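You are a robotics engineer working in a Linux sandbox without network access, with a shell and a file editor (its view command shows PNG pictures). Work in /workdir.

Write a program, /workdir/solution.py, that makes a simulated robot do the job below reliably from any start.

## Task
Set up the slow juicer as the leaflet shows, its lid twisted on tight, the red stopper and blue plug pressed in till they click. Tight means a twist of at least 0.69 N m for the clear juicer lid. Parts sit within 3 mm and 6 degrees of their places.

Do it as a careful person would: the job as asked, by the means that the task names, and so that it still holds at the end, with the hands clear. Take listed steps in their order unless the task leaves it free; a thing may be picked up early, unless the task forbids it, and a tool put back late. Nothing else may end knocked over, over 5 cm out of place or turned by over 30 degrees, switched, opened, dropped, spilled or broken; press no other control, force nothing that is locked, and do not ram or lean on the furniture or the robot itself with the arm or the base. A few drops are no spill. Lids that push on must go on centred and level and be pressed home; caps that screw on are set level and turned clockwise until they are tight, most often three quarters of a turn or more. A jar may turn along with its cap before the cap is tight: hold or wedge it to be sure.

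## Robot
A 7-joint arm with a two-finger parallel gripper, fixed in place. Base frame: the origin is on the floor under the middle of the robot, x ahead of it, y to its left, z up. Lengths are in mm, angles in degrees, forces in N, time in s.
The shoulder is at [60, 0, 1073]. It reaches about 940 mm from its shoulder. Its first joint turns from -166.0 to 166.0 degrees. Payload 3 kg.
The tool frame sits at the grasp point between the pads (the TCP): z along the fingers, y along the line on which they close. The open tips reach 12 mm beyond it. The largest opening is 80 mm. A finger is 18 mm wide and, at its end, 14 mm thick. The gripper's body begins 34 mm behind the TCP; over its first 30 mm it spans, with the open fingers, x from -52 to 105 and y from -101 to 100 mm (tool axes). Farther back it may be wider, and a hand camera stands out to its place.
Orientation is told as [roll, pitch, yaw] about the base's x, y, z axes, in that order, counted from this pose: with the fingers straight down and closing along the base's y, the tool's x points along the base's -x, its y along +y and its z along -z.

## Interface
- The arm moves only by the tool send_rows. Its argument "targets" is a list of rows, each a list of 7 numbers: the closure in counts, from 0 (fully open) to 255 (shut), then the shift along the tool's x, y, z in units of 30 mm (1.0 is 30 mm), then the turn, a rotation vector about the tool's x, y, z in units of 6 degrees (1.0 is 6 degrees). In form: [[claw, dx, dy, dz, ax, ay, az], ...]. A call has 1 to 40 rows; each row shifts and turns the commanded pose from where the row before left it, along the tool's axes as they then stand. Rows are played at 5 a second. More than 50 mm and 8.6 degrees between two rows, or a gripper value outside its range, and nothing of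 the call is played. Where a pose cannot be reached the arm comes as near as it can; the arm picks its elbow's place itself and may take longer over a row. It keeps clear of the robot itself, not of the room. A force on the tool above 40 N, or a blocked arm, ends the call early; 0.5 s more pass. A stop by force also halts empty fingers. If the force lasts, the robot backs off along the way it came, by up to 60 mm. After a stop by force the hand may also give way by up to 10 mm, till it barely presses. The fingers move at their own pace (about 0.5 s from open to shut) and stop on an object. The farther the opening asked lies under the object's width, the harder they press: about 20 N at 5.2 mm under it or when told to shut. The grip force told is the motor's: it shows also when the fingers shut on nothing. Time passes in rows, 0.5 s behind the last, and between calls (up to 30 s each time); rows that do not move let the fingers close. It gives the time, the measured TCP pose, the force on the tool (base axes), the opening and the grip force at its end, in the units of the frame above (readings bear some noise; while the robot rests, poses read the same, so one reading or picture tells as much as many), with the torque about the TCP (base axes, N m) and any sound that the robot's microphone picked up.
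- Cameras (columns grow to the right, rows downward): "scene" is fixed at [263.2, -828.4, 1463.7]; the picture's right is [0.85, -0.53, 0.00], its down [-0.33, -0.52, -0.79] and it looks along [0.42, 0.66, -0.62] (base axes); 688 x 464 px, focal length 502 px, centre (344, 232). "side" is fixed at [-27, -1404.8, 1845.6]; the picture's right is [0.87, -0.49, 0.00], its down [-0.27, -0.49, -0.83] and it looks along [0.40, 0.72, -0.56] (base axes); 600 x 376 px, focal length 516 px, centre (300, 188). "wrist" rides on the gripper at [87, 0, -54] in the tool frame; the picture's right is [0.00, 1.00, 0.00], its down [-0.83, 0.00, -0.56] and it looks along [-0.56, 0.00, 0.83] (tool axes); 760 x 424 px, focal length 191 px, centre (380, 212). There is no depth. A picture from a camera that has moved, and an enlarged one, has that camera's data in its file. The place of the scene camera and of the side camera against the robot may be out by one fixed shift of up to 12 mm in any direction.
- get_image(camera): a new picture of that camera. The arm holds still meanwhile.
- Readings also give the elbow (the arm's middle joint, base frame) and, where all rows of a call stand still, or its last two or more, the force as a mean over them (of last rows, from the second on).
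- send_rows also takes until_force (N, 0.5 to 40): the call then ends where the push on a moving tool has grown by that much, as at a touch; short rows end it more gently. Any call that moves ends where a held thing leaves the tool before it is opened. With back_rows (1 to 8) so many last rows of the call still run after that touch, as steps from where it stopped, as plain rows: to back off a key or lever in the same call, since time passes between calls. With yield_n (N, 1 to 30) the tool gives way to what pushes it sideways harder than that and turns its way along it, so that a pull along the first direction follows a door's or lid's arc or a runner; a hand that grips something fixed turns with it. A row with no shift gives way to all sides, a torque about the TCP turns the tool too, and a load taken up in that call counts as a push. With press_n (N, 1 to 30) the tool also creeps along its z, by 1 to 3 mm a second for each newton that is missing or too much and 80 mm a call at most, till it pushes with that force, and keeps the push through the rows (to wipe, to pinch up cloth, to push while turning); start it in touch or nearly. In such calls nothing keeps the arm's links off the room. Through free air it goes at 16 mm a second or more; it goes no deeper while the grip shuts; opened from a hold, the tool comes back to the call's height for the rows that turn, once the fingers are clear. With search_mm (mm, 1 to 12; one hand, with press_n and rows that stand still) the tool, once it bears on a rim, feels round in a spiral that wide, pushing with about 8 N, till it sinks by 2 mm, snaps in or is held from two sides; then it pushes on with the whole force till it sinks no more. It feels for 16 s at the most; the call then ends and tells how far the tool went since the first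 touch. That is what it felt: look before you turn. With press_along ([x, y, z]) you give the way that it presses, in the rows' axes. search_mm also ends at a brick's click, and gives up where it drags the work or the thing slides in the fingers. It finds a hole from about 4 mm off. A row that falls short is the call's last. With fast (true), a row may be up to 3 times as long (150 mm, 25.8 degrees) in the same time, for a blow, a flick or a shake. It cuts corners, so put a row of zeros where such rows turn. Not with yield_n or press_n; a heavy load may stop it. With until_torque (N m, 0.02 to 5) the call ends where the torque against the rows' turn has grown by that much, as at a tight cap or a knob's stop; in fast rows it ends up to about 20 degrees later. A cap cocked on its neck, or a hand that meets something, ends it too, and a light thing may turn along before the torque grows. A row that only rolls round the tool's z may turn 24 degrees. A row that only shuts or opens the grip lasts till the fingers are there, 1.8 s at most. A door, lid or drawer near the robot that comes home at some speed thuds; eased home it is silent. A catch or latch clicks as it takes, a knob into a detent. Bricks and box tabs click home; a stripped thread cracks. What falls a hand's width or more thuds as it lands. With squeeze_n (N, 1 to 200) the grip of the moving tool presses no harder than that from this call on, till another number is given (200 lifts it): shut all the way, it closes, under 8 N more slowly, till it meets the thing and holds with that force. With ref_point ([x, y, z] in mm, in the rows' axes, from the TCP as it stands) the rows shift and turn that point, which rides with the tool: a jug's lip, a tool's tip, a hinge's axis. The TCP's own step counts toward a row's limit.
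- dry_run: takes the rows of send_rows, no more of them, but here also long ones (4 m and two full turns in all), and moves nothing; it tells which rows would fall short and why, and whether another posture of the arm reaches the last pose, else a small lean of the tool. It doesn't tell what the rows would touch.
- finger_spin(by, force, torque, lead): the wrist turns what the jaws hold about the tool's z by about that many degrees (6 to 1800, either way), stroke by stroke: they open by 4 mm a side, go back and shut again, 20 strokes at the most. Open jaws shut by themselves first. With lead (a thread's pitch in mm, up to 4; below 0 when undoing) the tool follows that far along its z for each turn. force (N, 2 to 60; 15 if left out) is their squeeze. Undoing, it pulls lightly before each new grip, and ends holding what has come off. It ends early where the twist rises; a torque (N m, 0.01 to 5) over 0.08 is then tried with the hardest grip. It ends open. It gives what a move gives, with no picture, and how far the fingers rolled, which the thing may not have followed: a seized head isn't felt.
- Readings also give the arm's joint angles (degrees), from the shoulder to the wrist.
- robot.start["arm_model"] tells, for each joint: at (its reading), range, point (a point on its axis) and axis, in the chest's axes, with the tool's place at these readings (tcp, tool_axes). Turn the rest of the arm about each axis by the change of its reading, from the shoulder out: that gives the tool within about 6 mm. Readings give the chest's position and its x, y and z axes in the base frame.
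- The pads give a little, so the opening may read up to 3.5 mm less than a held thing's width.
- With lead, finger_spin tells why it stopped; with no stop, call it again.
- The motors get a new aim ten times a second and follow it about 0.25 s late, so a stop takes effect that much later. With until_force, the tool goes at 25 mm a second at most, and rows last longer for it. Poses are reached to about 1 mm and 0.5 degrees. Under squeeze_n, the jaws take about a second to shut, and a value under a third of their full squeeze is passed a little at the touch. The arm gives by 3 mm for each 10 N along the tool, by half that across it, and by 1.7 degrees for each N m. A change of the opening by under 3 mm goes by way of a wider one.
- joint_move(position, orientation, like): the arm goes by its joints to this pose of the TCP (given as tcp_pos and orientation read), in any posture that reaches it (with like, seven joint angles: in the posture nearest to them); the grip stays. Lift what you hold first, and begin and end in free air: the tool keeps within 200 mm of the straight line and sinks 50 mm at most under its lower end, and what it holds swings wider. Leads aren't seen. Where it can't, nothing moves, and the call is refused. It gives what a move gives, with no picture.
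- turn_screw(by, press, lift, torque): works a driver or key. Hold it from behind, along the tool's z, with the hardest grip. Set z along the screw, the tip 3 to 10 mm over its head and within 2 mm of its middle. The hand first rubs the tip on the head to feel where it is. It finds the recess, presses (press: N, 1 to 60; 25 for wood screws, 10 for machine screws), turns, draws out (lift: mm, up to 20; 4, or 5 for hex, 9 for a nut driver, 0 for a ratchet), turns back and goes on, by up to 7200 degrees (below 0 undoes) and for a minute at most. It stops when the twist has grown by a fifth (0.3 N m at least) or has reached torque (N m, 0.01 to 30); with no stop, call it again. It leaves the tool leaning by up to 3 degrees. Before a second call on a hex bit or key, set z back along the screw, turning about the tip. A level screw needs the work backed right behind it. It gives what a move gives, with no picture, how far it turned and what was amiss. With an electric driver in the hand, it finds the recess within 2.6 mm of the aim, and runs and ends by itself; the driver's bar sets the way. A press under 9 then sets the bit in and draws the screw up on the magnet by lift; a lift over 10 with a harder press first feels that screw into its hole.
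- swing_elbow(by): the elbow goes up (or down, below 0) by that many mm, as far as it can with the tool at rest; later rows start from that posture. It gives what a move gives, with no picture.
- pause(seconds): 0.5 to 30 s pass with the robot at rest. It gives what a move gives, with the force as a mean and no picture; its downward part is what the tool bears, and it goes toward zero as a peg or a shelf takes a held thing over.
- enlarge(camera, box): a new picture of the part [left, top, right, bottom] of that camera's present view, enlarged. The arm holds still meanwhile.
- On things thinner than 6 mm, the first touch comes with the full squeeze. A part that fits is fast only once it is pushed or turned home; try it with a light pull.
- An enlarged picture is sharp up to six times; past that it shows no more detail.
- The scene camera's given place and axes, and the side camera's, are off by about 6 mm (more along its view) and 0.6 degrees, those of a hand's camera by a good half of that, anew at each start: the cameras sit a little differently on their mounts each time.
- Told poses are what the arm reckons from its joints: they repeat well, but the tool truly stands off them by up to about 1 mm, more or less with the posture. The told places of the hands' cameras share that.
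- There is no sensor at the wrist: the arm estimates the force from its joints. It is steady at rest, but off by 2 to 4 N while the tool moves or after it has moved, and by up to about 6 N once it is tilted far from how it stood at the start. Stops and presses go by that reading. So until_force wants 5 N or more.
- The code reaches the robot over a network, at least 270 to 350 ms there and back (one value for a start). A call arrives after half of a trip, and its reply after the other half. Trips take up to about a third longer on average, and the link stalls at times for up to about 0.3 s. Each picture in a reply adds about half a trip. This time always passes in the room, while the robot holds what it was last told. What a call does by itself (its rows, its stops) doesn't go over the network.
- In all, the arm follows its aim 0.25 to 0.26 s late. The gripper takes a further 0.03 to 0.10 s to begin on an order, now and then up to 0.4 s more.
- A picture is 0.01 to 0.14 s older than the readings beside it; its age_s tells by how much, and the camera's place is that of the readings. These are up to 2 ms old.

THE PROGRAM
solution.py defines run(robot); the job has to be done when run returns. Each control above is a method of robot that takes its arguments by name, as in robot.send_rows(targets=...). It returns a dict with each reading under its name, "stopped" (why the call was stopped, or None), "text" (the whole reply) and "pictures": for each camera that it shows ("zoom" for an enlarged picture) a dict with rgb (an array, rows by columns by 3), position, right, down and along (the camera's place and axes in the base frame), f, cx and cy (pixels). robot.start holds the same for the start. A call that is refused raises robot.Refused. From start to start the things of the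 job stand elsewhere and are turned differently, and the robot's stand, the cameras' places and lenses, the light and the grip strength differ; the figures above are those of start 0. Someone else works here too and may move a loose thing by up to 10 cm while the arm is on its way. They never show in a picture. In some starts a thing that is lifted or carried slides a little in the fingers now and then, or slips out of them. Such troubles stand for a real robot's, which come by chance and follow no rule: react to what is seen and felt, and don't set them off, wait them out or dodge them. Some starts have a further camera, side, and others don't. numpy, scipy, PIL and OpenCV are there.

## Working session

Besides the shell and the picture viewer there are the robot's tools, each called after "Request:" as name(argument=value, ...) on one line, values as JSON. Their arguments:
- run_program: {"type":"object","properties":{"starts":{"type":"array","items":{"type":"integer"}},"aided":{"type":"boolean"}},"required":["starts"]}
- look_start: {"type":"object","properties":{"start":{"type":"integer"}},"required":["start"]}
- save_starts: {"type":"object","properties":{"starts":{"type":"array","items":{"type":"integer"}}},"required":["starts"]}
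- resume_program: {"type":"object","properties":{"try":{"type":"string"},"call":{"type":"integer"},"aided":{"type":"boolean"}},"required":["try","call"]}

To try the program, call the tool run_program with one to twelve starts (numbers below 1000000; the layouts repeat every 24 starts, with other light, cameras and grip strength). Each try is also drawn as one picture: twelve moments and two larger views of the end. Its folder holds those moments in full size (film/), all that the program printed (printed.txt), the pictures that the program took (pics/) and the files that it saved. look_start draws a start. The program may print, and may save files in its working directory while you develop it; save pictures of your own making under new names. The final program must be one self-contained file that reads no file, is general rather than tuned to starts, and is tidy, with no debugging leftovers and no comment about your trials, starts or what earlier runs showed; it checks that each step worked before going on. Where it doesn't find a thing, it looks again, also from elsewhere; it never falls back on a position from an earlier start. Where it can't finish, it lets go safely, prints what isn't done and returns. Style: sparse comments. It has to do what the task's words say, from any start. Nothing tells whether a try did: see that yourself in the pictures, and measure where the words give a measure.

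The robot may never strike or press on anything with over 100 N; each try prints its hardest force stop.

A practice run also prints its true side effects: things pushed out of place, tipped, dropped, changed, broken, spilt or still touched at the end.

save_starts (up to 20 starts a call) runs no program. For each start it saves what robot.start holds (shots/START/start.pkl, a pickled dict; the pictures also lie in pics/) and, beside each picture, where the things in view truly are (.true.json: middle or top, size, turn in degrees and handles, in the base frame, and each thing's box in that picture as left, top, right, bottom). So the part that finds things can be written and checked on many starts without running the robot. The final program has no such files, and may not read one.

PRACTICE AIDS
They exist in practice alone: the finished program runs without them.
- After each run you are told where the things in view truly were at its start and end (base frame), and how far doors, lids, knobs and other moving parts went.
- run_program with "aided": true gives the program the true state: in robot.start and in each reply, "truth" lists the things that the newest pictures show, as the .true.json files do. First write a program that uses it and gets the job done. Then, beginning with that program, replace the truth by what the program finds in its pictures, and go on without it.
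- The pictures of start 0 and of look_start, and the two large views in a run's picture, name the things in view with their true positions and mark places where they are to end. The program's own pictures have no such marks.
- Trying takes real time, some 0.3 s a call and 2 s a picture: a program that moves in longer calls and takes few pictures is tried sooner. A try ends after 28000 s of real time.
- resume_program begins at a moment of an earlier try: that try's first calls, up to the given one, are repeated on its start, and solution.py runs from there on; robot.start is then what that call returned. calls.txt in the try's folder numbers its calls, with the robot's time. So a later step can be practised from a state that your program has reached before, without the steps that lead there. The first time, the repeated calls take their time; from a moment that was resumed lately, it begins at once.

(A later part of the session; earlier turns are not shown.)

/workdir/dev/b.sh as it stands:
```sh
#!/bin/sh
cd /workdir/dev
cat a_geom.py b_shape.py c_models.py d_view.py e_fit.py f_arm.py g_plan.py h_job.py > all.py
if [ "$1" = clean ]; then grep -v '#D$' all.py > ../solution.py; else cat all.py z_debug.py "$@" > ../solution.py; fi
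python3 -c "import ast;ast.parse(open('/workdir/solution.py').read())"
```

```bash
cd /workdir && for r in runs/0{15,18,20,22,23,25,28}*; do grep -B4 "is not in the fingers" $r/log.txt | grep -E "^    \. |TROUBLE" | tail -20 | sed -E 's/ T \[[^]]*\]//; s/^ +//' | cut -c1-190 | sed "s|^|${r#runs/} |" | grep -E "TROUBLE|left|stopped|heard"; done
```

```text
015_start0 . 1058.0 p [596.0, -270.2, 796.1] F [-1.3, -2.0, 0.9] w 0.0 15.3 | stopped in row 3: the held thing left the tool; the commanded pose is now the measured one
015_start0 TROUBLE the brush is not in the fingers t 1058.0
020_start5 . 192.7 p [542.7, 515.0, 876.5] F [-1.1, 0.0, -2.0] w 0.0 25.8 | stopped in row 5: the held thing left the tool; the commanded pose is now the measured one
020_start5 TROUBLE the sieve is not in the fingers t 192.7
022_start8 . 563.7 p [560.6, 405.6, 957.5] F [0.8, 0.5, -0.7] w 0.0 16.6 | heard: thud / stopped in row 19: the held thing left the tool; the commanded pose is now the measured one
022_start8 TROUBLE the seal is not in the fingers t 563.7
022_start8 . 857.7 p [613.8, 370.8, 932.4] F [0.3, -0.5, 0.0] w 0.0 14.9 | stopped in row 12: the held thing left the tool; the commanded pose is now the measured one
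022_start8 TROUBLE the seal is not in the fingers t 859.0
022_start9 . 291.5 p [653.5, 172.8, 951.0] F [0.1, 4.2, -0.4] w 0.0 17.0 | heard: thud / stopped in row 15: the held thing left the tool; the commanded pose is now the measured one
022_start9 TROUBLE the plug is not in the fingers t 291.5
023_start12 . 96.4 p [437.5, 513.5, 944.8] F [0.5, -1.3, -0.1] w 0.0 25.1 | heard: thud / stopped in row 15: the held thing left the tool; the commanded pose is now the measured one
023_start12 TROUBLE the juice beaker is not in the fingers t 96.4
023_start12 . 726.4 p [619.0, 363.8, 1121.0] F [-3.0, 5.0, -1.8] w 0.0 31.4 | heard: thud / stopped in row 18: the held thing left the tool; the commanded pose is now the measured one
023_start12 TROUBLE the pusher is not in the fingers t 726.4
023_start14 TROUBLE the drum is not in the fingers t 203.8
023_start15 . 655.6 p [670.4, 189.3, 1123.2] F [1.6, 2.1, 1.9] w 0.0 31.4 | heard: thud / stopped in row 15: the held thing left the tool; the commanded pose is now the measured one
023_start15 TROUBLE the pusher is not in the fingers t 655.6
023_start8 . 363.1 p [302.2, 481.5, 946.1] F [-0.1, 0.0, 1.1] w 0.0 16.6 | heard: thud / stopped in row 11: the held thing left the tool; the commanded pose is now the measured one
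023_start8 TROUBLE the plug is not in the fingers t 363.1
023_start8 . 566.6 p [388.9, 458.0, 1029.5] F [-1.9, 1.3, 0.5] w 0.0 16.5 | stopped in row 7: the held thing left the tool; the commanded pose is now the measured one
023_start8 TROUBLE the strainer is not in the fingers t 566.6
```

```bash
cd /workdir/dev && ./b.sh
```

```text
(no output)
```

Request:
run_program(starts=[24,25,26,27,28,29,30,31,32,33,34,35])

```text
start 24: the program ran to its end; ended at 735 s after 336 calls; force stops 0; side effects: none; picture: runs/033_start24/film.png
truly, at the start (base frame, mm): clear juice beaker middle [593.0, 52.0, 791.0], turned -90.0 degrees; black pulp beaker middle [660.0, -509.0, 786.0], turned 139.0 degrees; green froth sieve middle [555.0, -488.0, 776.0], turned 4.0 degrees; clear juicing drum middle [818.0, 229.0, 790.0], turned 156.0 degrees; yellow shaft seal middle [634.0, -36.0, 768.0], turned 158.0 degrees; white wiper frame middle [609.0, 342.0, 794.0], turned -111.0 degrees; gold strainer basket middle [572.0, 180.0, 800.0], turned 136.0 degrees; brown auger middle [589.0, -216.0, 805.0], turned -163.0 degrees; red hopper middle [777.0, -459.0, 783.0], turned -60.0 degrees; black pusher middle [598.0, -371.0, 801.0], turned 12.0 degrees; orange cleaning brush middle [588.0, -140.0, 818.0], turned -90.0 degrees; clear juicer lid middle [751.0, -285.0, 810.0], turned -4.0 degrees; red spout stopper middle [502.0, 41.0, 762.0], turned 159.0 degrees; blue pulp plug middle [552.0, -101.0, 774.0], turned 124.0 degrees
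truly, at the end (base frame, mm): clear juice beaker middle [749.0, 31.0, 799.0], turned 59.0 degrees; black pulp beaker middle [749.0, -172.0, 799.0], turned -93.0 degrees; green froth sieve middle [749.0, 32.0, 824.0], turned 14.0 degrees; clear juicing drum middle [748.0, -68.0, 870.0], turned -92.0 degrees; yellow shaft seal middle [748.0, -70.0, 854.0], turned 85.0 degrees; white wiper frame middle [749.0, -70.0, 880.0], turned -85.0 degrees; gold strainer basket middle [749.0, -70.0, 886.0], turned -64.0 degrees; brown auger middle [748.0, -70.0, 903.0], turned -148.0 degrees; red hopper middle [748.0, -70.0, 991.0], turned 52.0 degrees; black pusher middle [748.0, -69.0, 989.0], turned -177.0 degrees; orange cleaning brush middle [694.0, -138.0, 826.0], turned -110.0 degrees; clear juicer lid middle [748.0, -69.0, 936.0], turned -86.0 degrees; red spout stopper middle [752.0, 19.0, 888.0], turned -132.0 degrees; blue pulp plug middle [745.0, -155.0, 888.0], turned 130.0 degrees; juicer motor base middle [748.0, -70.0, 820.0], turned -90.0 degrees; beige prep board middle [688.0, -70.0, 767.0], turned -90.0 degrees
The juicer is set up.

start 25: the program ran to its end; ended at 674 s after 310 calls; force stops 0; side effects: none; picture: runs/033_start25/film.png
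truly, at the start (base frame, mm): clear juice beaker middle [134.0, 365.0, 787.0], turned -120.0 degrees; black pulp beaker middle [523.0, 165.0, 779.0], turned -134.0 degrees; green froth sieve middle [373.0, 302.0, 776.0], turned 166.0 degrees; clear juicing drum middle [91.0, 863.0, 790.0], turned -64.0 degrees; yellow shaft seal middle [112.0, 474.0, 768.0], turned 102.0 degrees; white wiper frame middle [-144.0, 752.0, 794.0], turned 39.0 degrees; gold strainer basket middle [-4.0, 644.0, 800.0], turned -45.0 degrees; brown auger middle [257.0, 284.0, 805.0], turned 154.0 degrees; red hopper middle [555.0, 299.0, 783.0], turned 172.0 degrees; black pusher middle [395.0, 205.0, 801.0], turned -152.0 degrees; orange cleaning brush middle [197.0, 423.0, 818.0], turned -45.0 degrees; clear juicer lid middle [443.0, 445.0, 810.0], turned -45.0 degrees; red spout stopper middle [383.0, 595.0, 774.0], turned 120.0 degrees; blue pulp plug middle [311.0, 673.0, 774.0], turned -46.0 degrees; juicer motor base middle [260.0, 585.0, 820.0], turned -45.0 degrees; beige prep board middle [218.0, 543.0, 767.0], turned -45.0 degrees
truly, at the end (base frame, mm): clear juice beaker middle [189.0, 657.0, 799.0], turned -52.0 degrees; black pulp beaker middle [332.0, 514.0, 799.0], turned -174.0 degrees; green froth sieve middle [189.0, 658.0, 824.0], turned -76.0 degrees; clear juicing drum middle [259.0, 587.0, 870.0], turned -48.0 degrees; yellow shaft seal middle [260.0, 585.0, 854.0], turned 179.0 degrees; white wiper frame middle [260.0, 586.0, 880.0], turned -47.0 degrees; gold strainer basket middle [260.0, 585.0, 886.0], turned -28.0 degrees; brown auger middle [260.0, 585.0, 903.0], turned -111.0 degrees; red hopper middle [260.0, 587.0, 991.0], turned -157.0 degrees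; black pusher middle [259.0, 587.0, 989.0], turned -21.0 degrees; orange cleaning brush middle [272.0, 500.0, 827.0], turned -85.0 degrees; clear juicer lid middle [260.0, 586.0, 936.0], turned 133.0 degrees; red spout stopper middle [201.0, 651.0, 888.0], turned 67.0 degrees; blue pulp plug middle [317.0, 522.0, 888.0], turned -110.0 degrees; juicer motor base middle [260.0, 586.0, 820.0], turned -45.0 degrees; beige prep board middle [218.0, 543.0, 767.0], turned -45.0 degrees
The juicer is set up.

start 26: the program ran to its end; ended at 893 s after 400 calls; force stops 0; side effects: none; picture: runs/033_start26/film.png
truly, at the start (base frame, mm): clear juice beaker middle [419.0, 279.0, 791.0], turned -19.0 degrees; black pulp beaker middle [786.0, -119.0, 779.0], turned -30.0 degrees; green froth sieve middle [691.0, -76.0, 776.0], turned -7.0 degrees; clear juicing drum middle [472.0, 644.0, 786.0], turned 159.0 degrees; yellow shaft seal middle [174.0, 404.0, 763.0], turned 71.0 degrees; white wiper frame middle [223.0, 572.0, 794.0], turned -75.0 degrees; gold strainer basket middle [334.0, 421.0, 800.0], turned -24.0 degrees; brown auger middle [614.0, -12.0, 805.0], turned -139.0 degrees; red hopper middle [847.0, 91.0, 783.0], turned -45.0 degrees; black pusher middle [895.0, 0.0, 789.0], turned 48.0 degrees; orange cleaning brush middle [515.0, 175.0, 818.0], turned -45.0 degrees; clear juicer lid middle [756.0, 179.0, 810.0], turned -145.0 degrees; red spout stopper middle [753.0, 32.0, 774.0], turned -149.0 degrees; blue pulp plug middle [666.0, 445.0, 762.0], turned 149.0 degrees; juicer motor base middle [578.0, 338.0, 820.0], turned -45.0 degrees; beige prep board middle [536.0, 296.0, 767.0], turned -45.0 degrees
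truly, at the end (base frame, mm): clear juice beaker middle [507.0, 409.0, 799.0], turned 91.0 degrees; black pulp beaker middle [651.0, 267.0, 799.0], turned 120.0 degrees; green froth sieve middle [507.0, 409.0, 824.0], turned -140.0 degrees; clear juicing drum middle [577.0, 339.0, 870.0], turned -48.0 degrees; yellow shaft seal middle [579.0, 338.0, 854.0], turned -14.0 degrees; white wiper frame middle [578.0, 337.0, 880.0], turned -48.0 degrees; gold strainer basket middle [578.0, 338.0, 886.0], turned 163.0 degrees; brown auger middle [579.0, 338.0, 903.0], turned 128.0 degrees; red hopper middle [578.0, 339.0, 991.0], turned -22.0 degrees; black pusher middle [578.0, 338.0, 989.0], turned -21.0 degrees; orange cleaning brush middle [589.0, 251.0, 826.0], turned -95.0 degrees; clear juicer lid middle [578.0, 338.0, 936.0], turned -21.0 degrees; red spout stopper middle [519.0, 404.0, 888.0], turned -60.0 degrees; blue pulp plug middle [636.0, 275.0, 888.0], turned -95.0 degrees; juicer motor base middle [579.0, 338.0, 820.0], turned -45.0 degrees; beige prep board middle [536.0, 296.0, 767.0], turned -45.0 degrees
The juicer is set up.

start 27: the program ran to its end; ended at 902 s after 366 calls; force stops 0; side effects: none; picture: runs/033_start27/film.png
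truly, at the start (base frame, mm): clear juice beaker middle [418.0, 491.0, 791.0], turned -45.0 degrees; black pulp beaker middle [677.0, 146.0, 791.0], turned 120.0 degrees; green froth sieve middle [703.0, 283.0, 776.0], turned -170.0 degrees; clear juicing drum middle [469.0, 751.0, 790.0], turned 31.0 degrees; yellow shaft seal middle [361.0, 428.0, 763.0], turned 97.0 degrees; white wiper frame middle [215.0, 747.0, 790.0], turned 176.0 degrees; gold strainer basket middle [317.0, 524.0, 800.0], turned -126.0 degrees; brown auger middle [603.0, 313.0, 805.0], turned -45.0 degrees; red hopper middle [915.0, 229.0, 783.0], turned 124.0 degrees; black pusher middle [500.0, 308.0, 801.0], turned 33.0 degrees; orange cleaning brush middle [550.0, 352.0, 818.0], turned -45.0 degrees; clear juicer lid middle [796.0, 375.0, 810.0], turned -45.0 degrees; red spout stopper middle [595.0, 397.0, 774.0], turned -40.0 degrees; blue pulp plug middle [421.0, 390.0, 774.0], turned -161.0 degrees
truly, at the end (base frame, mm): clear juice beaker middle [543.0, 587.0, 799.0], turned 95.0 degrees; black pulp beaker middle [687.0, 443.0, 799.0], turned 109.0 degrees; green froth sieve middle [542.0, 587.0, 824.0], turned -100.0 degrees; clear juicing drum middle [613.0, 516.0, 870.0], turned -48.0 degrees; yellow shaft seal middle [614.0, 515.0, 854.0], turned -76.0 degrees; white wiper frame middle [614.0, 515.0, 880.0], turned 133.0 degrees; gold strainer basket middle [614.0, 515.0, 886.0], turned 54.0 degrees; brown auger middle [614.0, 515.0, 903.0], turned 7.0 degrees; red hopper middle [613.0, 515.0, 991.0], turned 128.0 degrees; black pusher middle [614.0, 515.0, 989.0], turned -107.0 degrees; orange cleaning brush middle [623.0, 428.0, 826.0], turned -86.0 degrees; clear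 juicer lid middle [613.0, 515.0, 936.0], turned -168.0 degrees; red spout stopper middle [554.0, 581.0, 888.0], turned 17.0 degrees; blue pulp plug middle [671.0, 451.0, 888.0], turned -113.0 degrees; juicer motor base middle [614.0, 515.0, 820.0], turned -45.0 degrees; beige prep board middle [571.0, 472.0, 767.0], turned -45.0 degrees
The juicer is set up.

start 28: the program ran to its end; ended at 901 s after 464 calls; force stops 0; side effects: none; picture: runs/033_start28/film.png
truly, at the start (base frame, mm): clear juice beaker middle [211.0, 356.0, 786.0], turned 54.0 degrees; black pulp beaker middle [779.0, -69.0, 779.0], turned -151.0 degrees; green froth sieve middle [535.0, 70.0, 776.0], turned 100.0 degrees; clear juicing drum middle [316.0, 689.0, 790.0], turned -98.0 degrees; yellow shaft seal middle [396.0, 354.0, 768.0], turned -21.0 degrees; white wiper frame middle [131.0, 538.0, 794.0], turned 114.0 degrees; gold strainer basket middle [296.0, 452.0, 800.0], turned 48.0 degrees; brown auger middle [543.0, 191.0, 805.0], turned 30.0 degrees; red hopper middle [851.0, 96.0, 783.0], turned 105.0 degrees; black pusher middle [704.0, 55.0, 801.0], turned -166.0 degrees; orange cleaning brush middle [479.0, 211.0, 818.0], turned -45.0 degrees; clear juicer lid middle [725.0, 233.0, 810.0], turned -45.0 degrees; red spout stopper middle [293.0, 349.0, 774.0], turned 76.0 degrees; blue pulp plug middle [472.0, 125.0, 774.0], turned 90.0 degrees
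truly, at the end (base frame, mm): clear juice beaker middle [473.0, 445.0, 799.0], turned 52.0 degrees; black pulp beaker middle [613.0, 298.0, 799.0], turned 168.0 degrees; green froth sieve middle [473.0, 445.0, 824.0], turned 149.0 degrees; clear juicing drum middle [541.0, 370.0, 873.0], turned 124.0 degrees; yellow shaft seal middle [542.0, 371.0, 858.0], turned -15.0 degrees; white wiper frame middle [539.0, 370.0, 883.0], turned -54.0 degrees; gold strainer basket middle [540.0, 370.0, 889.0], turned 41.0 degrees; brown auger middle [542.0, 371.0, 918.0], turned -85.0 degrees; red hopper middle [851.0, 96.0, 783.0], turned 105.0 degrees; black pusher middle [704.0, 55.0, 801.0], turned -166.0 degrees; orange cleaning brush middle [479.0, 211.0, 818.0], turned -45.0 degrees; clear juicer lid middle [537.0, 368.0, 939.0], turned -105.0 degrees; red spout stopper middle [588.0, 297.0, 892.0], turned 65.0 degrees; blue pulp plug middle [492.0, 441.0, 892.0], turned -23.0 degrees; juicer motor base middle [543.0, 371.0, 820.0], turned -46.0 degrees; beige prep board middle [501.0, 331.0, 767.0], turned -45.0 degrees
Stopped, as the lid does not go into its place. Not done: lid, hopper, pusher, brush.

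start 29: the program ran to its end; ended at 662 s after 310 calls; force stops 0; side effects: none; picture: runs/033_start29/film.png
truly, at the start (base frame, mm): clear juice beaker middle [418.0, 421.0, 791.0], turned -45.0 degrees; black pulp beaker middle [867.0, 54.0, 779.0], turned 83.0 degrees; green froth sieve middle [667.0, 179.0, 776.0], turned -45.0 degrees; clear juicing drum middle [511.0, 736.0, 787.0], turned 15.0 degrees; yellow shaft seal middle [594.0, 257.0, 768.0], turned 30.0 degrees; white wiper frame middle [211.0, 602.0, 794.0], turned -63.0 degrees; gold strainer basket middle [327.0, 472.0, 800.0], turned -54.0 degrees; brown auger middle [629.0, 105.0, 805.0], turned 171.0 degrees; red hopper middle [895.0, 211.0, 783.0], turned -114.0 degrees; black pusher middle [767.0, 115.0, 801.0], turned -95.0 degrees; orange cleaning brush middle [550.0, 281.0, 818.0], turned -45.0 degrees; clear juicer lid middle [796.0, 304.0, 810.0], turned -45.0 degrees; red spout stopper middle [436.0, 536.0, 774.0], turned -158.0 degrees; blue pulp plug middle [718.0, 240.0, 774.0], turned -112.0 degrees; beige prep board middle [571.0, 402.0, 767.0], turned -45.0 degrees; juicer motor base middle [614.0, 444.0, 820.0], turned -45.0 degrees
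truly, at the end (base frame, mm): clear juice beaker middle [543.0, 515.0, 799.0], turned 125.0 degrees; black pulp beaker middle [684.0, 370.0, 799.0], turned -168.0 degrees; green froth sieve middle [543.0, 515.0, 824.0], turned 64.0 degrees; clear juicing drum middle [613.0, 443.0, 870.0], turned -46.0 degrees; yellow shaft seal middle [614.0, 443.0, 854.0], turned 135.0 degrees; white wiper frame middle [614.0, 443.0, 880.0], turned 140.0 degrees; gold strainer basket middle [613.0, 443.0, 886.0], turned 124.0 degrees; brown auger middle [614.0, 443.0, 903.0], turned -103.0 degrees; red hopper middle [613.0, 443.0, 991.0], turned -114.0 degrees; black pusher middle [614.0, 443.0, 989.0], turned 146.0 degrees; orange cleaning brush middle [622.0, 356.0, 826.0], turned -65.0 degrees; clear juicer lid middle [613.0, 443.0, 936.0], turned -106.0 degrees; red spout stopper middle [552.0, 506.0, 888.0], turned 132.0 degrees; blue pulp plug middle [673.0, 381.0, 888.0], turned -33.0 degrees; juicer motor base middle [614.0, 443.0, 820.0], turned -46.0 degrees; beige prep board middle [571.0, 402.0, 767.0], turned -45.0 degrees
The juicer is set up.

start 30: the program ran to its end; ended at 1246 s after 599 calls; force stops 0; side effects: none; picture: runs/033_start30/film.png
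truly, at the start (base frame, mm): clear juice beaker middle [286.0, 610.0, 791.0], turned 106.0 degrees; black pulp beaker middle [694.0, -30.0, 791.0], turned 48.0 degrees; green froth sieve middle [917.0, 22.0, 764.0], turned 132.0 degrees; clear juicing drum middle [450.0, 674.0, 790.0], turned 41.0 degrees; yellow shaft seal middle [648.0, 98.0, 768.0], turned -111.0 degrees; white wiper frame middle [204.0, 491.0, 794.0], turned -134.0 degrees; gold strainer basket middle [350.0, 432.0, 800.0], turned -45.0 degrees; brown auger middle [583.0, 161.0, 805.0], turned 153.0 degrees; red hopper middle [882.0, 126.0, 783.0], turned -45.0 degrees; black pusher middle [800.0, 8.0, 801.0], turned 118.0 degrees; orange cleaning brush middle [550.0, 211.0, 818.0], turned -45.0 degrees; clear juicer lid middle [740.0, 177.0, 810.0], turned -47.0 degrees; red spout stopper middle [402.0, 277.0, 774.0], turned 35.0 degrees; blue pulp plug middle [619.0, 232.0, 774.0], turned -155.0 degrees
truly, at the end (base frame, mm): clear juice beaker middle [544.0, 445.0, 799.0], turned 175.0 degrees; black pulp beaker middle [682.0, 296.0, 799.0], turned 47.0 degrees; green froth sieve middle [544.0, 445.0, 824.0], turned 100.0 degrees; clear juicing drum middle [612.0, 369.0, 873.0], turned -165.0 degrees; yellow shaft seal middle [612.0, 370.0, 858.0], turned 175.0 degrees; white wiper frame middle [610.0, 368.0, 883.0], turned 17.0 degrees; gold strainer basket middle [611.0, 368.0, 889.0], turned 103.0 degrees; brown auger middle [611.0, 369.0, 906.0], turned -167.0 degrees; red hopper middle [882.0, 126.0, 783.0], turned -45.0 degrees; black pusher middle [800.0, 8.0, 801.0], turned 118.0 degrees; orange cleaning brush middle [550.0, 211.0, 818.0], turned -45.0 degrees; clear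 juicer lid middle [608.0, 366.0, 939.0], turned -16.0 degrees; red spout stopper middle [695.0, 391.0, 897.0], turned -165.0 degrees; blue pulp plug middle [527.0, 345.0, 886.0], turned 155.0 degrees; juicer motor base middle [613.0, 370.0, 820.0], turned -47.0 degrees; beige prep board middle [571.0, 331.0, 767.0], turned -45.0 degrees
Stopped, as the lid does not go into its place. Not done: lid, hopper, pusher, brush.

start 31: the program ran to its end; ended at 677 s after 305 calls; force stops 0; side effects: none; picture: runs/033_start31/film.png
truly, at the start (base frame, mm): clear juice beaker middle [619.0, 479.0, 786.0], turned -33.0 degrees; black pulp beaker middle [901.0, -72.0, 779.0], turned -4.0 degrees; green froth sieve middle [571.0, 22.0, 776.0], turned 45.0 degrees; clear juicing drum middle [388.0, 583.0, 790.0], turned -149.0 degrees; yellow shaft seal middle [430.0, 181.0, 768.0], turned -103.0 degrees; white wiper frame middle [186.0, 486.0, 792.0], turned 95.0 degrees; gold strainer basket middle [310.0, 350.0, 800.0], turned 159.0 degrees; brown auger middle [721.0, -57.0, 805.0], turned 22.0 degrees; red hopper middle [813.0, -8.0, 783.0], turned 138.0 degrees; black pusher middle [928.0, 82.0, 801.0], turned 49.0 degrees; orange cleaning brush middle [550.0, 140.0, 818.0], turned -45.0 degrees; clear juicer lid middle [796.0, 163.0, 810.0], turned -45.0 degrees; red spout stopper middle [706.0, 124.0, 774.0], turned 162.0 degrees; blue pulp plug middle [681.0, 388.0, 774.0], turned -17.0 degrees
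truly, at the end (base frame, mm): clear juice beaker middle [543.0, 375.0, 799.0], turned -132.0 degrees; black pulp beaker middle [686.0, 231.0, 799.0], turned 166.0 degrees; green froth sieve middle [543.0, 375.0, 824.0], turned 165.0 degrees; clear juicing drum middle [613.0, 304.0, 870.0], turned -48.0 degrees; yellow shaft seal middle [614.0, 303.0, 854.0], turned -141.0 degrees; white wiper frame middle [612.0, 303.0, 880.0], turned 134.0 degrees; gold strainer basket middle [613.0, 302.0, 886.0], turned 177.0 degrees; brown auger middle [614.0, 303.0, 903.0], turned 140.0 degrees; red hopper middle [614.0, 303.0, 991.0], turned 117.0 degrees; black pusher middle [613.0, 304.0, 989.0], turned -21.0 degrees; orange cleaning brush middle [623.0, 216.0, 826.0], turned -55.0 degrees; clear juicer lid middle [613.0, 303.0, 936.0], turned 173.0 degrees; red spout stopper middle [554.0, 368.0, 888.0], turned -121.0 degrees; blue pulp plug middle [671.0, 240.0, 888.0], turned -111.0 degrees; juicer motor base middle [614.0, 303.0, 820.0], turned -45.0 degrees; beige prep board middle [571.0, 260.0, 767.0], turned -45.0 degrees
The juicer is set up.

start 32: the program ran to its end; ended at 798 s after 339 calls; force stops 0; side effects: none; picture: runs/033_start32/film.png
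truly, at the start (base frame, mm): clear juice beaker middle [369.0, 310.0, 791.0], turned -172.0 degrees; black pulp beaker middle [590.0, 50.0, 787.0], turned -92.0 degrees; green froth sieve middle [699.0, 5.0, 776.0], turned 66.0 degrees; clear juicing drum middle [486.0, 618.0, 790.0], turned 19.0 degrees; yellow shaft seal middle [436.0, 392.0, 768.0], turned 8.0 degrees; white wiper frame middle [233.0, 479.0, 794.0], turned 125.0 degrees; gold strainer basket middle [350.0, 432.0, 800.0], turned -45.0 degrees; brown auger middle [475.0, 192.0, 805.0], turned 90.0 degrees; red hopper middle [891.0, 17.0, 777.0], turned -61.0 degrees; black pusher middle [557.0, 140.0, 801.0], turned -124.0 degrees; orange cleaning brush middle [550.0, 211.0, 818.0], turned -45.0 degrees; clear juicer lid middle [794.0, 199.0, 810.0], turned 50.0 degrees; red spout stopper middle [531.0, 248.0, 774.0], turned 50.0 degrees; blue pulp plug middle [527.0, 322.0, 774.0], turned 41.0 degrees; juicer motor base middle [614.0, 373.0, 820.0], turned -45.0 degrees
truly, at the end (base frame, mm): clear juice beaker middle [543.0, 445.0, 799.0], turned -132.0 degrees; black pulp beaker middle [685.0, 300.0, 799.0], turned -145.0 degrees; green froth sieve middle [543.0, 445.0, 824.0], turned -95.0 degrees; clear juicing drum middle [612.0, 373.0, 870.0], turned -47.0 degrees; yellow shaft seal middle [614.0, 372.0, 854.0], turned 111.0 degrees; white wiper frame middle [613.0, 373.0, 880.0], turned -44.0 degrees; gold strainer basket middle [614.0, 372.0, 886.0], turned 146.0 degrees; brown auger middle [614.0, 372.0, 903.0], turned 141.0 degrees; red hopper middle [613.0, 372.0, 991.0], turned -82.0 degrees; black pusher middle [614.0, 372.0, 989.0], turned -164.0 degrees; orange cleaning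 brush middle [622.0, 286.0, 826.0], turned -55.0 degrees; clear juicer lid middle [613.0, 372.0, 936.0], turned 178.0 degrees; red spout stopper middle [553.0, 437.0, 888.0], turned -62.0 degrees; blue pulp plug middle [671.0, 309.0, 888.0], turned 89.0 degrees; juicer motor base middle [614.0, 372.0, 820.0], turned -46.0 degrees; beige prep board middle [571.0, 331.0, 767.0], turned -45.0 degrees
The juicer is set up.

start 33: the program ran to its end; ended at 878 s after 403 calls; force stops 0; side effects: none; picture: runs/033_start33/film.png
truly, at the start (base frame, mm): clear juice beaker middle [332.0, 449.0, 791.0], turned -63.0 degrees; black pulp beaker middle [805.0, -29.0, 791.0], turned -88.0 degrees; green froth sieve middle [857.0, -124.0, 764.0], turned -155.0 degrees; clear juicing drum middle [492.0, 578.0, 790.0], turned -69.0 degrees; yellow shaft seal middle [502.0, 96.0, 768.0], turned -14.0 degrees; white wiper frame middle [192.0, 474.0, 794.0], turned 158.0 degrees; gold strainer basket middle [317.0, 317.0, 800.0], turned -131.0 degrees; brown auger middle [387.0, 206.0, 805.0], turned 156.0 degrees; red hopper middle [882.0, 55.0, 783.0], turned -45.0 degrees; black pusher middle [957.0, -8.0, 789.0], turned 34.0 degrees; orange cleaning brush middle [550.0, 140.0, 818.0], turned -45.0 degrees; clear juicer lid middle [796.0, 163.0, 810.0], turned -45.0 degrees; red spout stopper middle [415.0, 383.0, 774.0], turned 129.0 degrees; blue pulp plug middle [589.0, -23.0, 762.0], turned -65.0 degrees
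truly, at the end (base frame, mm): clear juice beaker middle [543.0, 375.0, 799.0], turned -2.0 degrees; black pulp beaker middle [685.0, 229.0, 799.0], turned -68.0 degrees; green froth sieve middle [543.0, 375.0, 824.0], turned -163.0 degrees; clear juicing drum middle [612.0, 303.0, 870.0], turned -48.0 degrees; yellow shaft seal middle [613.0, 301.0, 854.0], turned 172.0 degrees; white wiper frame middle [613.0, 303.0, 880.0], turned 135.0 degrees; gold strainer basket middle [613.0, 302.0, 886.0], turned 23.0 degrees; brown auger middle [614.0, 302.0, 903.0], turned 133.0 degrees; red hopper middle [614.0, 302.0, 991.0], turned -125.0 degrees; black pusher middle [613.0, 302.0, 989.0], turned -40.0 degrees; orange cleaning brush middle [622.0, 215.0, 826.0], turned 24.0 degrees; clear juicer lid middle [613.0, 302.0, 936.0], turned 142.0 degrees; red spout stopper middle [554.0, 368.0, 888.0], turned -89.0 degrees; blue pulp plug middle [670.0, 238.0, 889.0], turned -169.0 degrees; juicer motor base middle [614.0, 302.0, 820.0], turned -46.0 degrees; beige prep board middle [571.0, 260.0, 767.0], turned -45.0 degrees
The juicer is set up.

start 34: the program ran to its end; ended at 692 s after 320 calls; force stops 0; side effects: none; picture: runs/033_start34/film.png
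truly, at the start (base frame, mm): clear juice beaker middle [559.0, 554.0, 784.0], turned -32.0 degrees; black pulp beaker middle [584.0, 25.0, 791.0], turned -19.0 degrees; green froth sieve middle [457.0, 137.0, 776.0], turned -115.0 degrees; clear juicing drum middle [407.0, 641.0, 790.0], turned -136.0 degrees; yellow shaft seal middle [510.0, 64.0, 762.0], turned -103.0 degrees; white wiper frame middle [350.0, 285.0, 794.0], turned 111.0 degrees; gold strainer basket middle [252.0, 404.0, 800.0], turned -16.0 degrees; brown auger middle [720.0, -25.0, 805.0], turned 43.0 degrees; red hopper middle [846.0, 25.0, 771.0], turned -132.0 degrees; black pusher middle [653.0, 124.0, 801.0], turned -16.0 degrees; orange cleaning brush middle [479.0, 211.0, 818.0], turned -45.0 degrees; clear juicer lid middle [725.0, 233.0, 810.0], turned -45.0 degrees; red spout stopper middle [346.0, 481.0, 774.0], turned 75.0 degrees; blue pulp plug middle [300.0, 516.0, 774.0], turned 108.0 degrees
truly, at the end (base frame, mm): clear juice beaker middle [472.0, 445.0, 799.0], turned -62.0 degrees; black pulp beaker middle [616.0, 302.0, 799.0], turned -29.0 degrees; green froth sieve middle [471.0, 446.0, 824.0], turned 66.0 degrees; clear juicing drum middle [542.0, 375.0, 870.0], turned -48.0 degrees; yellow shaft seal middle [544.0, 373.0, 854.0], turned -57.0 degrees; white wiper frame middle [544.0, 374.0, 880.0], turned -46.0 degrees; gold strainer basket middle [544.0, 373.0, 886.0], turned 133.0 degrees; brown auger middle [543.0, 373.0, 903.0], turned -39.0 degrees; red hopper middle [543.0, 374.0, 991.0], turned 157.0 degrees; black pusher middle [543.0, 373.0, 989.0], turned -53.0 degrees; orange cleaning brush middle [553.0, 287.0, 826.0], turned -95.0 degrees; clear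 juicer lid middle [543.0, 374.0, 936.0], turned -137.0 degrees; red spout stopper middle [483.0, 439.0, 888.0], turned 3.0 degrees; blue pulp plug middle [600.0, 310.0, 888.0], turned 28.0 degrees; juicer motor base middle [543.0, 373.0, 820.0], turned -45.0 degrees; beige prep board middle [501.0, 331.0, 767.0], turned -45.0 degrees
The juicer is set up.

start 35: the program ran to its end; ended at 830 s after 286 calls; force stops 0; side effects: none; picture: runs/033_start35/film.png
truly, at the start (base frame, mm): clear juice beaker middle [495.0, 41.0, 791.0], turned 142.0 degrees; black pulp beaker middle [557.0, -530.0, 779.0], turned -93.0 degrees; green froth sieve middle [500.0, -292.0, 776.0], turned -74.0 degrees; clear juicing drum middle [816.0, 255.0, 789.0], turned 42.0 degrees; yellow shaft seal middle [461.0, -63.0, 764.0], turned -102.0 degrees; white wiper frame middle [597.0, 318.0, 794.0], turned 32.0 degrees; gold strainer basket middle [604.0, 168.0, 800.0], turned -81.0 degrees; brown auger middle [595.0, -342.0, 805.0], turned 124.0 degrees; red hopper middle [675.0, -483.0, 783.0], turned 85.0 degrees; black pusher middle [771.0, -487.0, 801.0], turned -167.0 degrees; orange cleaning brush middle [538.0, -140.0, 818.0], turned -90.0 degrees; clear juicer lid middle [728.0, -298.0, 810.0], turned -90.0 degrees; red spout stopper middle [606.0, -94.0, 774.0], turned 173.0 degrees; blue pulp plug middle [478.0, -223.0, 774.0], turned -71.0 degrees
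truly, at the end (base frame, mm): clear juice beaker middle [699.0, 31.0, 799.0], turned -158.0 degrees; black pulp beaker middle [698.0, -172.0, 799.0], turned -103.0 degrees; green froth sieve middle [699.0, 32.0, 824.0], turned 105.0 degrees; clear juicing drum middle [698.0, -69.0, 870.0], turned -92.0 degrees; yellow shaft seal middle [461.0, -63.0, 764.0], turned -102.0 degrees; white wiper frame middle [597.0, 318.0, 794.0], turned 32.0 degrees; gold strainer basket middle [604.0, 168.0, 800.0], turned -81.0 degrees; brown auger middle [595.0, -342.0, 805.0], turned 124.0 degrees; red hopper middle [675.0, -483.0, 783.0], turned 85.0 degrees; black pusher middle [771.0, -487.0, 801.0], turned -167.0 degrees; orange cleaning brush middle [479.0, -571.0, 756.0], turned -56.0 degrees; clear juicer lid middle [728.0, -298.0, 810.0], turned -90.0 degrees; red spout stopper middle [702.0, 17.0, 896.0], turned 154.0 degrees; blue pulp plug middle [478.0, -223.0, 774.0], turned -71.0 degrees; juicer motor base middle [698.0, -70.0, 820.0], turned -90.0 degrees; beige prep board middle [638.0, -70.0, 767.0], turned -90.0 degrees
Stopped, as the stopper does not go into its place. Not done: stopper, plug, seal, wiper, strainer, auger, lid, hopper, pusher, brush.
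```

```bash
cd /workdir; python3 dev/s.py 033 | sed -E 's/\[(tip False|beside 0.0|click 17 snap)[^]]*(\] t[^]]*)?\]//g; s/\[seated again (brush|seal)[^]]*\][^]]*\][^]]*\]//g; s/  +/ /g'
```

```text
033_start24 grip 25.6 juice [TROUBLE the juice beaker is not where it was t 83.8] [locate juice beaker [None, 0.56] [ -29. -182.1 0. ] t0.1 y0.0] juice pulp sieve drum stopp plug [click 17 2.1] [click 24 snap -0.1] seal wiper [seated again wiper [1. 0.9] [-0.8 0.8 -0.2] t0.1 y5.2] strai !449.6 heard: thud / stopped in row 13: the held thing left the tool; the commanded pose is now t [TROUBLE the strainer is not in the fingers t 449.6] [locate strainer [None, 0.71, 0.05] [-227.3 -163.6 -0.1] t0.1 y-0.0] strai auger [down (0, 0) [ 0.5 -0.1 14.7] t0.2 y0.0] [wiggle 36 0.25] lid [twist 0 False 139.7] [twist 1 True 18.5] hoppe pushe brush | The juicer is set up.
033_start25 grip 25.7 juice pulp sieve drum stopp plug seal wiper strai auger [down (0, 0) [ 0.2 2.1 14.4] t0.1 y0.1] [wiggle 36 8.2] lid [twist 0 True 90.9] hoppe pushe brush | The juicer is set up.
033_start26 grip 32.8 juice pulp sieve drum stopp [locate plug [0.0, None, None] [-13.6 137.9 -12.1] t0.1 y0.0] plug seal wiper [in hand 0.26 0.68 [0.8] tool [ 1.5 -0.6 4.8] [-0.2 -1.6 -4.8] t0.4 y3.9 SLID] [seated again wiper [1.3 1.4] [-2.3 1.1 -0.2] t0.0 y0.3] strai auger [down (0, 0) [ 0. -0.4 14.5] t0.2 y0.0] [wiggle 36 10.65] lid [down (0, 0) [-0. -0.7 9.1] t0.2 y0.3] [down (0, 0) [-0.6 -0.1 10.4] t0.5 y0.2] [down (2.5, 0) [-1.7 -2. 10.6] t0.3 y0.1] [down (-2.5, 0) [ 2.4 1.4 10.6] t0.2 y-0.2] [down (0, 0) [ 0.3 -0. 10.4] t0.8 y0.2] [down (2.5, 0) [-1.3 -1.1 10.5] t0.5 y0.1] [down (-2.5, 0) [ 2.9 1.1 10.9] t0.2 y0.1] [down (0, 2.5) [ 1.7 -2.6 10.8] t0.6 y0.1] [down (0, -2.5) [-0.5 1.2 -0.6] t0.2 y-0.4] [twist 0 True 116.1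] hoppe !704.2 stopped in row 7: the held thing left the tool; the commanded pose is now the measured one [TROUBLE the hopper is not in the fingers t 704.2] [locate hopper [None, 0.58, 0.0] [366.2 12.7 0. ] t0.1 y0.0] hoppe pushe !764.7 heard: thud / stopped in row 8: the held thing left the tool; the commanded pose is now th [TROUBLE the pusher is not in the fingers t 764.7] [locate pusher [None, 0.69, 0.2] [463.2 -26.8 -12. ] t0.1 y-0.0] pushe [TROUBLE the pusher is not in the fingers t 786.9] !788.0 stopped in row 1: the held thing left the tool; the commanded pose is now the measured one [locate pusher [None, 0.2, 0.0, 0.58] [459. -42.6 7.4] t81.6 y-100.0] pushe brush | The juicer is set up.
033_start27 grip 42.9 juice pulp sieve drum *auger stopp plug !386.7 heard: thud / stopped in row 12: the held thing left the tool; the commanded pose is now t [TROUBLE the plug is not in the fingers t 386.7] [locate plug [None, 0.39, 0.0, 0.51] [ -15.8 -153.3 12.6] t91.4 y-37.5] *plug plug [click 17 1.5] [click 24 snap -0.3] seal seal wiper [in hand 0.38 0.64 [0.9] tool [-0.6 -0.4 3.6] [ 0.6 -0.4 -3.6] t0.8 y0.9 SLID] strai auger [down (0, 0) [ 0.6 -0.2 15.1] t0.3 y-0.2] [wiggle 36 14.95] [wiggle -72 6.45] lid [twist 0 True 89.5] hoppe pushe brush | The juicer is set up.
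033_start28 grip 37.8 juice [down (0, 0) [-0.3 -0.4 3.3] t0.3 y-0.1] pulp sieve drum stopp plug seal wiper strai auger [down (0, 0) [ 0.4 0.2 14.8] t0.0 y0.0] [wiggle 36 0.85] lid [twist 0 True 106.0] [seated again lid [1.4 1.3] [1.1 3.3 0.5] t0.2 y-0.0] lid [down (0, 0) [-0.7 0.8 4.1] t0.2 y0.1] [seated again lid [1.3 1.3] [-0. 5.6 1.3] t3.7 y-0.2] lid [down (0, 0) [-0.9 0.4 3.6] t0.1 y-0.2] [seated again lid [1.3 1.2] [-2.1 5.5 0.9] t3.5 y0.0] lid [down (0, 0) [-1.1 0.6 3.7] t0.6 y0.0] [seated again lid [1.2 1.3] [-3.7 3.9 1.1] t3.6 y0.0] lid [down (0, 0) [-1.2 -0.2 3.9] t0.1 y0.0] [seated again lid [1.2 1.2] [-4.9 2.7 1.3] t3.5 y0.2] lid !686.5 stopped in row 3: the held thing left the tool; the commanded pose is now the measured one [TROUBLE the lid is not in the fingers t 686.5] [locate lid [None, 0.11, 0.38] [ 1.8 -6.4 129.4] t3.4 y0.4] lid [down (0, 0) [ 1.4 -0.3 3.6] t0.2 y-0.1] [seated again lid [1.2 1.3] [ 3.8 -4.6 1.4] t3.5 y0.0] lid [down (0, 0) [ 1.1 -0. 3.9] t0.4 y0.1] [seated again lid [1.2 1.2] [ 3.9 -2.7 1.6] t3.7 y0.1] lid [down (0, 0) [1.5 0.4 3.3] t0.3 y0.1] [seated again lid [1.2 1.2] [ 4.6 -1.5 1.1] t3.6 y0.2] lid [down (0, 0) [1.1 0.4 3.6] t0.1 y0.0] [seated again lid [1.3 1.2] [ 5.1 -0.6 1.1] t3.7 y0.1] lid [down (0, 0) [0.9 1. 3.9] t0.2 y-0.3] [seated again lid [1.3 1.3] [5.5 0.3 1.1] t3.6 y0.2] lid [down (0, 0) [1.2 1. 3.4] t0.3 y0.2] [seated again lid [1.2 1.2] [5.3 1.1 1.2] t3.6 y-0.1] | Stopped, as the lid does not go into its place. Not done: lid, hopper, pusher, brush.
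033_start29 grip 40.9 juice pulp sieve drum stopp plug seal wiper [seated again wiper [1.1 1.1] [-0.8 -0.4 0.1] t0.1 y-4.8] strai auger lid [down (0, 0) [ 2.9 -0.9 8.7] t0.5 y-0.1] [twist 0 True 92.1] hoppe pushe brush | The juicer is set up.
033_start30 grip 39.8 juice !91.5 heard: thud / stopped in row 8: the held thing left the tool; the commanded pose is now th [TROUBLE the juice beaker is not in the fingers t 91.5] [locate juice beaker [None, 0.47, 0.07] [-401.6 -66.3 0. ] t0.2 y-0.0] juice pulp sieve drum stopp *auger plug [click 17 2.5] [click 24 snap 0.0] seal wiper strai [in hand 0.06 0.17 [1.] tool [ 28.2 0.5 -17.7] [27.9 4.6 17.6] t25.8 y-1.1 SLID] !566.1 stopped in row 1: the held thing left the tool; the commanded pose is now the measured one [TROUBLE the strainer is not in the fingers t 566.1] [locate strainer [None, 0.12, 0.62] [ 3.7 1.5 99. ] t0.6 y0.1] strai auger [down (0, 0) [ 0.5 0.3 15. ] t0.1 y0.1] [wiggle 36 10.67] lid [twist 0 True 92.1] [seated again lid [1.5 1.4] [4.8 5.4 3.8] t3.7 y-0.0] lid [down (0, 0) [-0.1 -0.7 15.4] t0.4 y0.2] [down (0, 0) [-0.8 -0.2 15.3] t0.1 y0.2] [down (2.5, 0) [-2.8 -1.1 13.4] t0.1 y-0.2] [down (-2.5, 0) [0.6 1.8 4.2] t0.4 y-0.0] [seated again lid [1.5 1.5] [3.7 7. 1.7] t3.8 y-0.1] lid [down (0, 0) [-0.9 1.1 4.2] t0.4 y-0.2] [seated again lid [1.4 1.5] [1.7 7.4 1.3] t3.7 y-0.0] lid [down (0, 0) [ 0.4 0.4 15.5] t0.3 y-0.1] [down (0, 0) [ 0.3 0.1 15.5] t0.2 y-0.3] [down (2.5, 0) [-0.9 -3.4 34. ] t0.1 y0.2] [down (-2.5, 0) [-0.5 2.6 3.8] t0.5 y0.3] [seated again lid [1.4 1.4] [0.8 7.2 1.4] t3.7 y-0.0] lid [down (0, 0) [-0.2 0.3 15.3] t0.2 y0.0] [down (0, 0) [-0.5 -1.3 15.3] t0.2 y0.0] [down (2.5, 0) [-0.5 -2.6 15. ] t0.1 y0.0] [down (-2.5, 0) [-1. 2.2 4.1] t0.4 y-0.1] [seated again lid [1.4 1.4] [-1. 7.6 1.5] t3.7 y-0.0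] lid [down (0, 0) [-1.7 0.6 4.6] t0.5 y0.0] [down (0, 0) [-1.7 0.3 4.3] t0.3 y-0.2] [seated again lid [1.4 1.4] [-2.2 7.5 1. ] t3.6 y0.1] lid !1018.5 stopped in row 3: the held thing left the tool; the commanded pose is now the measured one [TROUBLE the lid is not in the fingers t 1018.5] [locate lid [None, 0.1, 0.41] [ 1.7 -7. 130.4] t3.5 y0.2] lid [down (0, 0) [ 0.6 -0.7 4.1] t0.4 y-0.2] [seated again lid [1.4 1.5] [ 3.8 -7. 1.3] t3.7 y0.0] lid [down (0, 0) [ 1.5 -0.8 4. ] t0.3 y-0.1] [seated again lid [1.4 1.5] [ 3.8 -5.6 1.3] t3.7 y0.0] lid [down (0, 0) [-0.3 0.3 14.8] t0.1 y-0.3] [down (0, 0) [1.2 0.7 4.3] t0.5 y0.1] [seated again lid [1.4 1.4] [ 5.2 -5.4 1.1] t3.7 y0.2] lid [down (0, 0) [-0.3 0.1 15.3] t0.2 y0.0] [down (0, 0) [-0.1 0.5 15.3] t0.1 y0.0] [down (2.5, 0) [-2.1 2.4 15.1] t0.1 y0.0] [down (-2.5, 0) [ 2.1 -0.8 4.5] t0.4 y0.0] [seated again lid [1.5 1.5] [ 5.7 -4.2 1.5] t3.7 y-0.1] lid [down (0, 0) [0.9 0.3 4.4] t0.3 y-0.1] [seated again lid [1.4 1.4] [ 7.1 -3.2 1.2] t3.6 y-0.0] | Stopped, as the lid does not go into its place. Not done: lid, hopper, pusher, brush.
033_start31 grip 33.8 juice pulp sieve drum stopp plug [click 17 3.6] [click 24 snap 0.8] seal wiper strai auger [down (0, 0) [ 0.6 0.6 15. ] t0.2 y-0.2] [wiggle 36 -0.13] lid [twist 0 True 96.4] hoppe pushe brush | The juicer is set up.
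033_start32 grip 41.8 *plug juice pulp sieve drum stopp plug seal wiper strai [down (0, 0) [-0.8 -0.2 9.8] t0.2 y-0.1] [down (0, 0) [-0.2 -0.1 8.6] t0.2 y0.0] [down (2.5, 0) [-3. -0.9 10. ] t0.1 y0.1] [down (-2.5, 0) [ 2.6 0.6 12. ] t0.2 y0.1] auger [down (0, 0) [-0.9 -0.5 14.9] t0.3 y-0.0] [wiggle 36 0.14] lid [twist 0 True 96.6] hoppe pushe brush | The juicer is set up.
033_start33 grip 45.7 juice [down (0, 0) [ 0.4 -0.1 3.1] t0.3 y0.1] pulp sieve [down (0, 0) [-0.8 0.3 3.9] t0.2 y0.0] drum stopp !231.1 heard: thud / stopped in row 10: the held thing left the tool; the commanded pose is now t [TROUBLE the stopper is not in the fingers t 231.1] [locate stopper [None, 0.65, 0.0] [-180.4 -71.9 0.1] t0.0 y0.0] stopp plug seal wiper !412.5 heard: thud / stopped in row 11: the held thing left the tool; the commanded pose is now t [TROUBLE the wiper is not in the fingers t 412.5] [locate wiper [None, 0.64, 0.1] [-358. -150.5 0. ] t0.0 y18.7] wiper strai auger lid [twist 0 True 88.3] hoppe pushe brush [down (0, 0) [ 0.9 -0.1 19.7] t0.2 y-0.3] [tip True 0.48 [ 19.4 -11.2 1.2] t16.0 y1.0] [tip True 0.3 [-5.7 3.3 0.8] t4.7 y0.1] [tip True 0.41 [15.2 -8.8 0.4] t12.5 y0.6] [tip True 0.5 [ 17.9 -10.3 0.9] t14.7 y0.8] [TROUBLE the brush does not stay put in the fingers t 719.8] [tip True 0.38 [ 29.6 -17.1 4.5] t24.7 y2.4] [tip True 0.4 [13.7 -7.9 0.2] t11.2 y0.5] [tip True 0.0 [-2.1 1.2 0.2] t1.7 y0.0] *brush [TROUBLE the brush has shifted t 755.6] *brush brush [TROUBLE the hand met something on its way t 817.3] brush | The juicer is set up.
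033_start34 grip 26.7 juice [down (0, 0) [ 0.4 -0.1 3.9] t0.3 y0.1] pulp [down (0, 0) [0.3 0.3 2.6] t0.3 y-0.1] sieve drum stopp plug seal wiper strai auger [down (0, 0) [-0.9 0.1 14.7] t0.2 y0.1] [wiggle 36 0.3] lid [twist 0 True 118.7] hoppe pushe [TROUBLE the pusher is not where it was t 599.1] [locate pusher [None, 0.6] [323.6 -51.3 -0.1] t0.1 y0.0] pushe brush | The juicer is set up.
033_start35 grip 27.5 juice pulp sieve drum [down (0, 0) [ 0.7 -0.8 3.1] t0.2 y0.3] stopp [TROUBLE the hand met something on its way t 316.0] stopp [TROUBLE the hand met something on its way t 354.1] stopp [TROUBLE the hand met something on its way t 392.9] stopp [TROUBLE the hand met something on its way t 431.0] stopp [TROUBLE the hand met something on its way t 471.8] stopp [TROUBLE the hand met something on its way t 509.5] *brush stopp !615.9 heard: thud [seated again stopper [0. 0.] [ 1.9 -1.2 -1.5] t2.7 y0.0] [locate stopper [None, 0.32, 0.0, 0.47] [-119.4 154.8 -12. ] t0.1 y89.8] stopp [TROUBLE the stopper has shifted t 643.4] [locate stopper [0.23, 0.51, 0.0] [-118.9 158.9 -16.3] t4.5 y-0.2] stopp [click 17 3.7] [click 24 3.4] [click 30 3.4] stopp [click 17 5.1] [click 24 4.4] [click 30 3.8] [locate stopper [0.49] [-84.7 2.9 114.1] t0.1 y-1.0] stopp [click 17 7.2] [click 24 4.4] [click 30 3.6] | Stopped, as the stopper does not go into its place. Not done: stopper, plug, seal, wiper, strainer, auger, lid, hopper, pusher, brush.
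```

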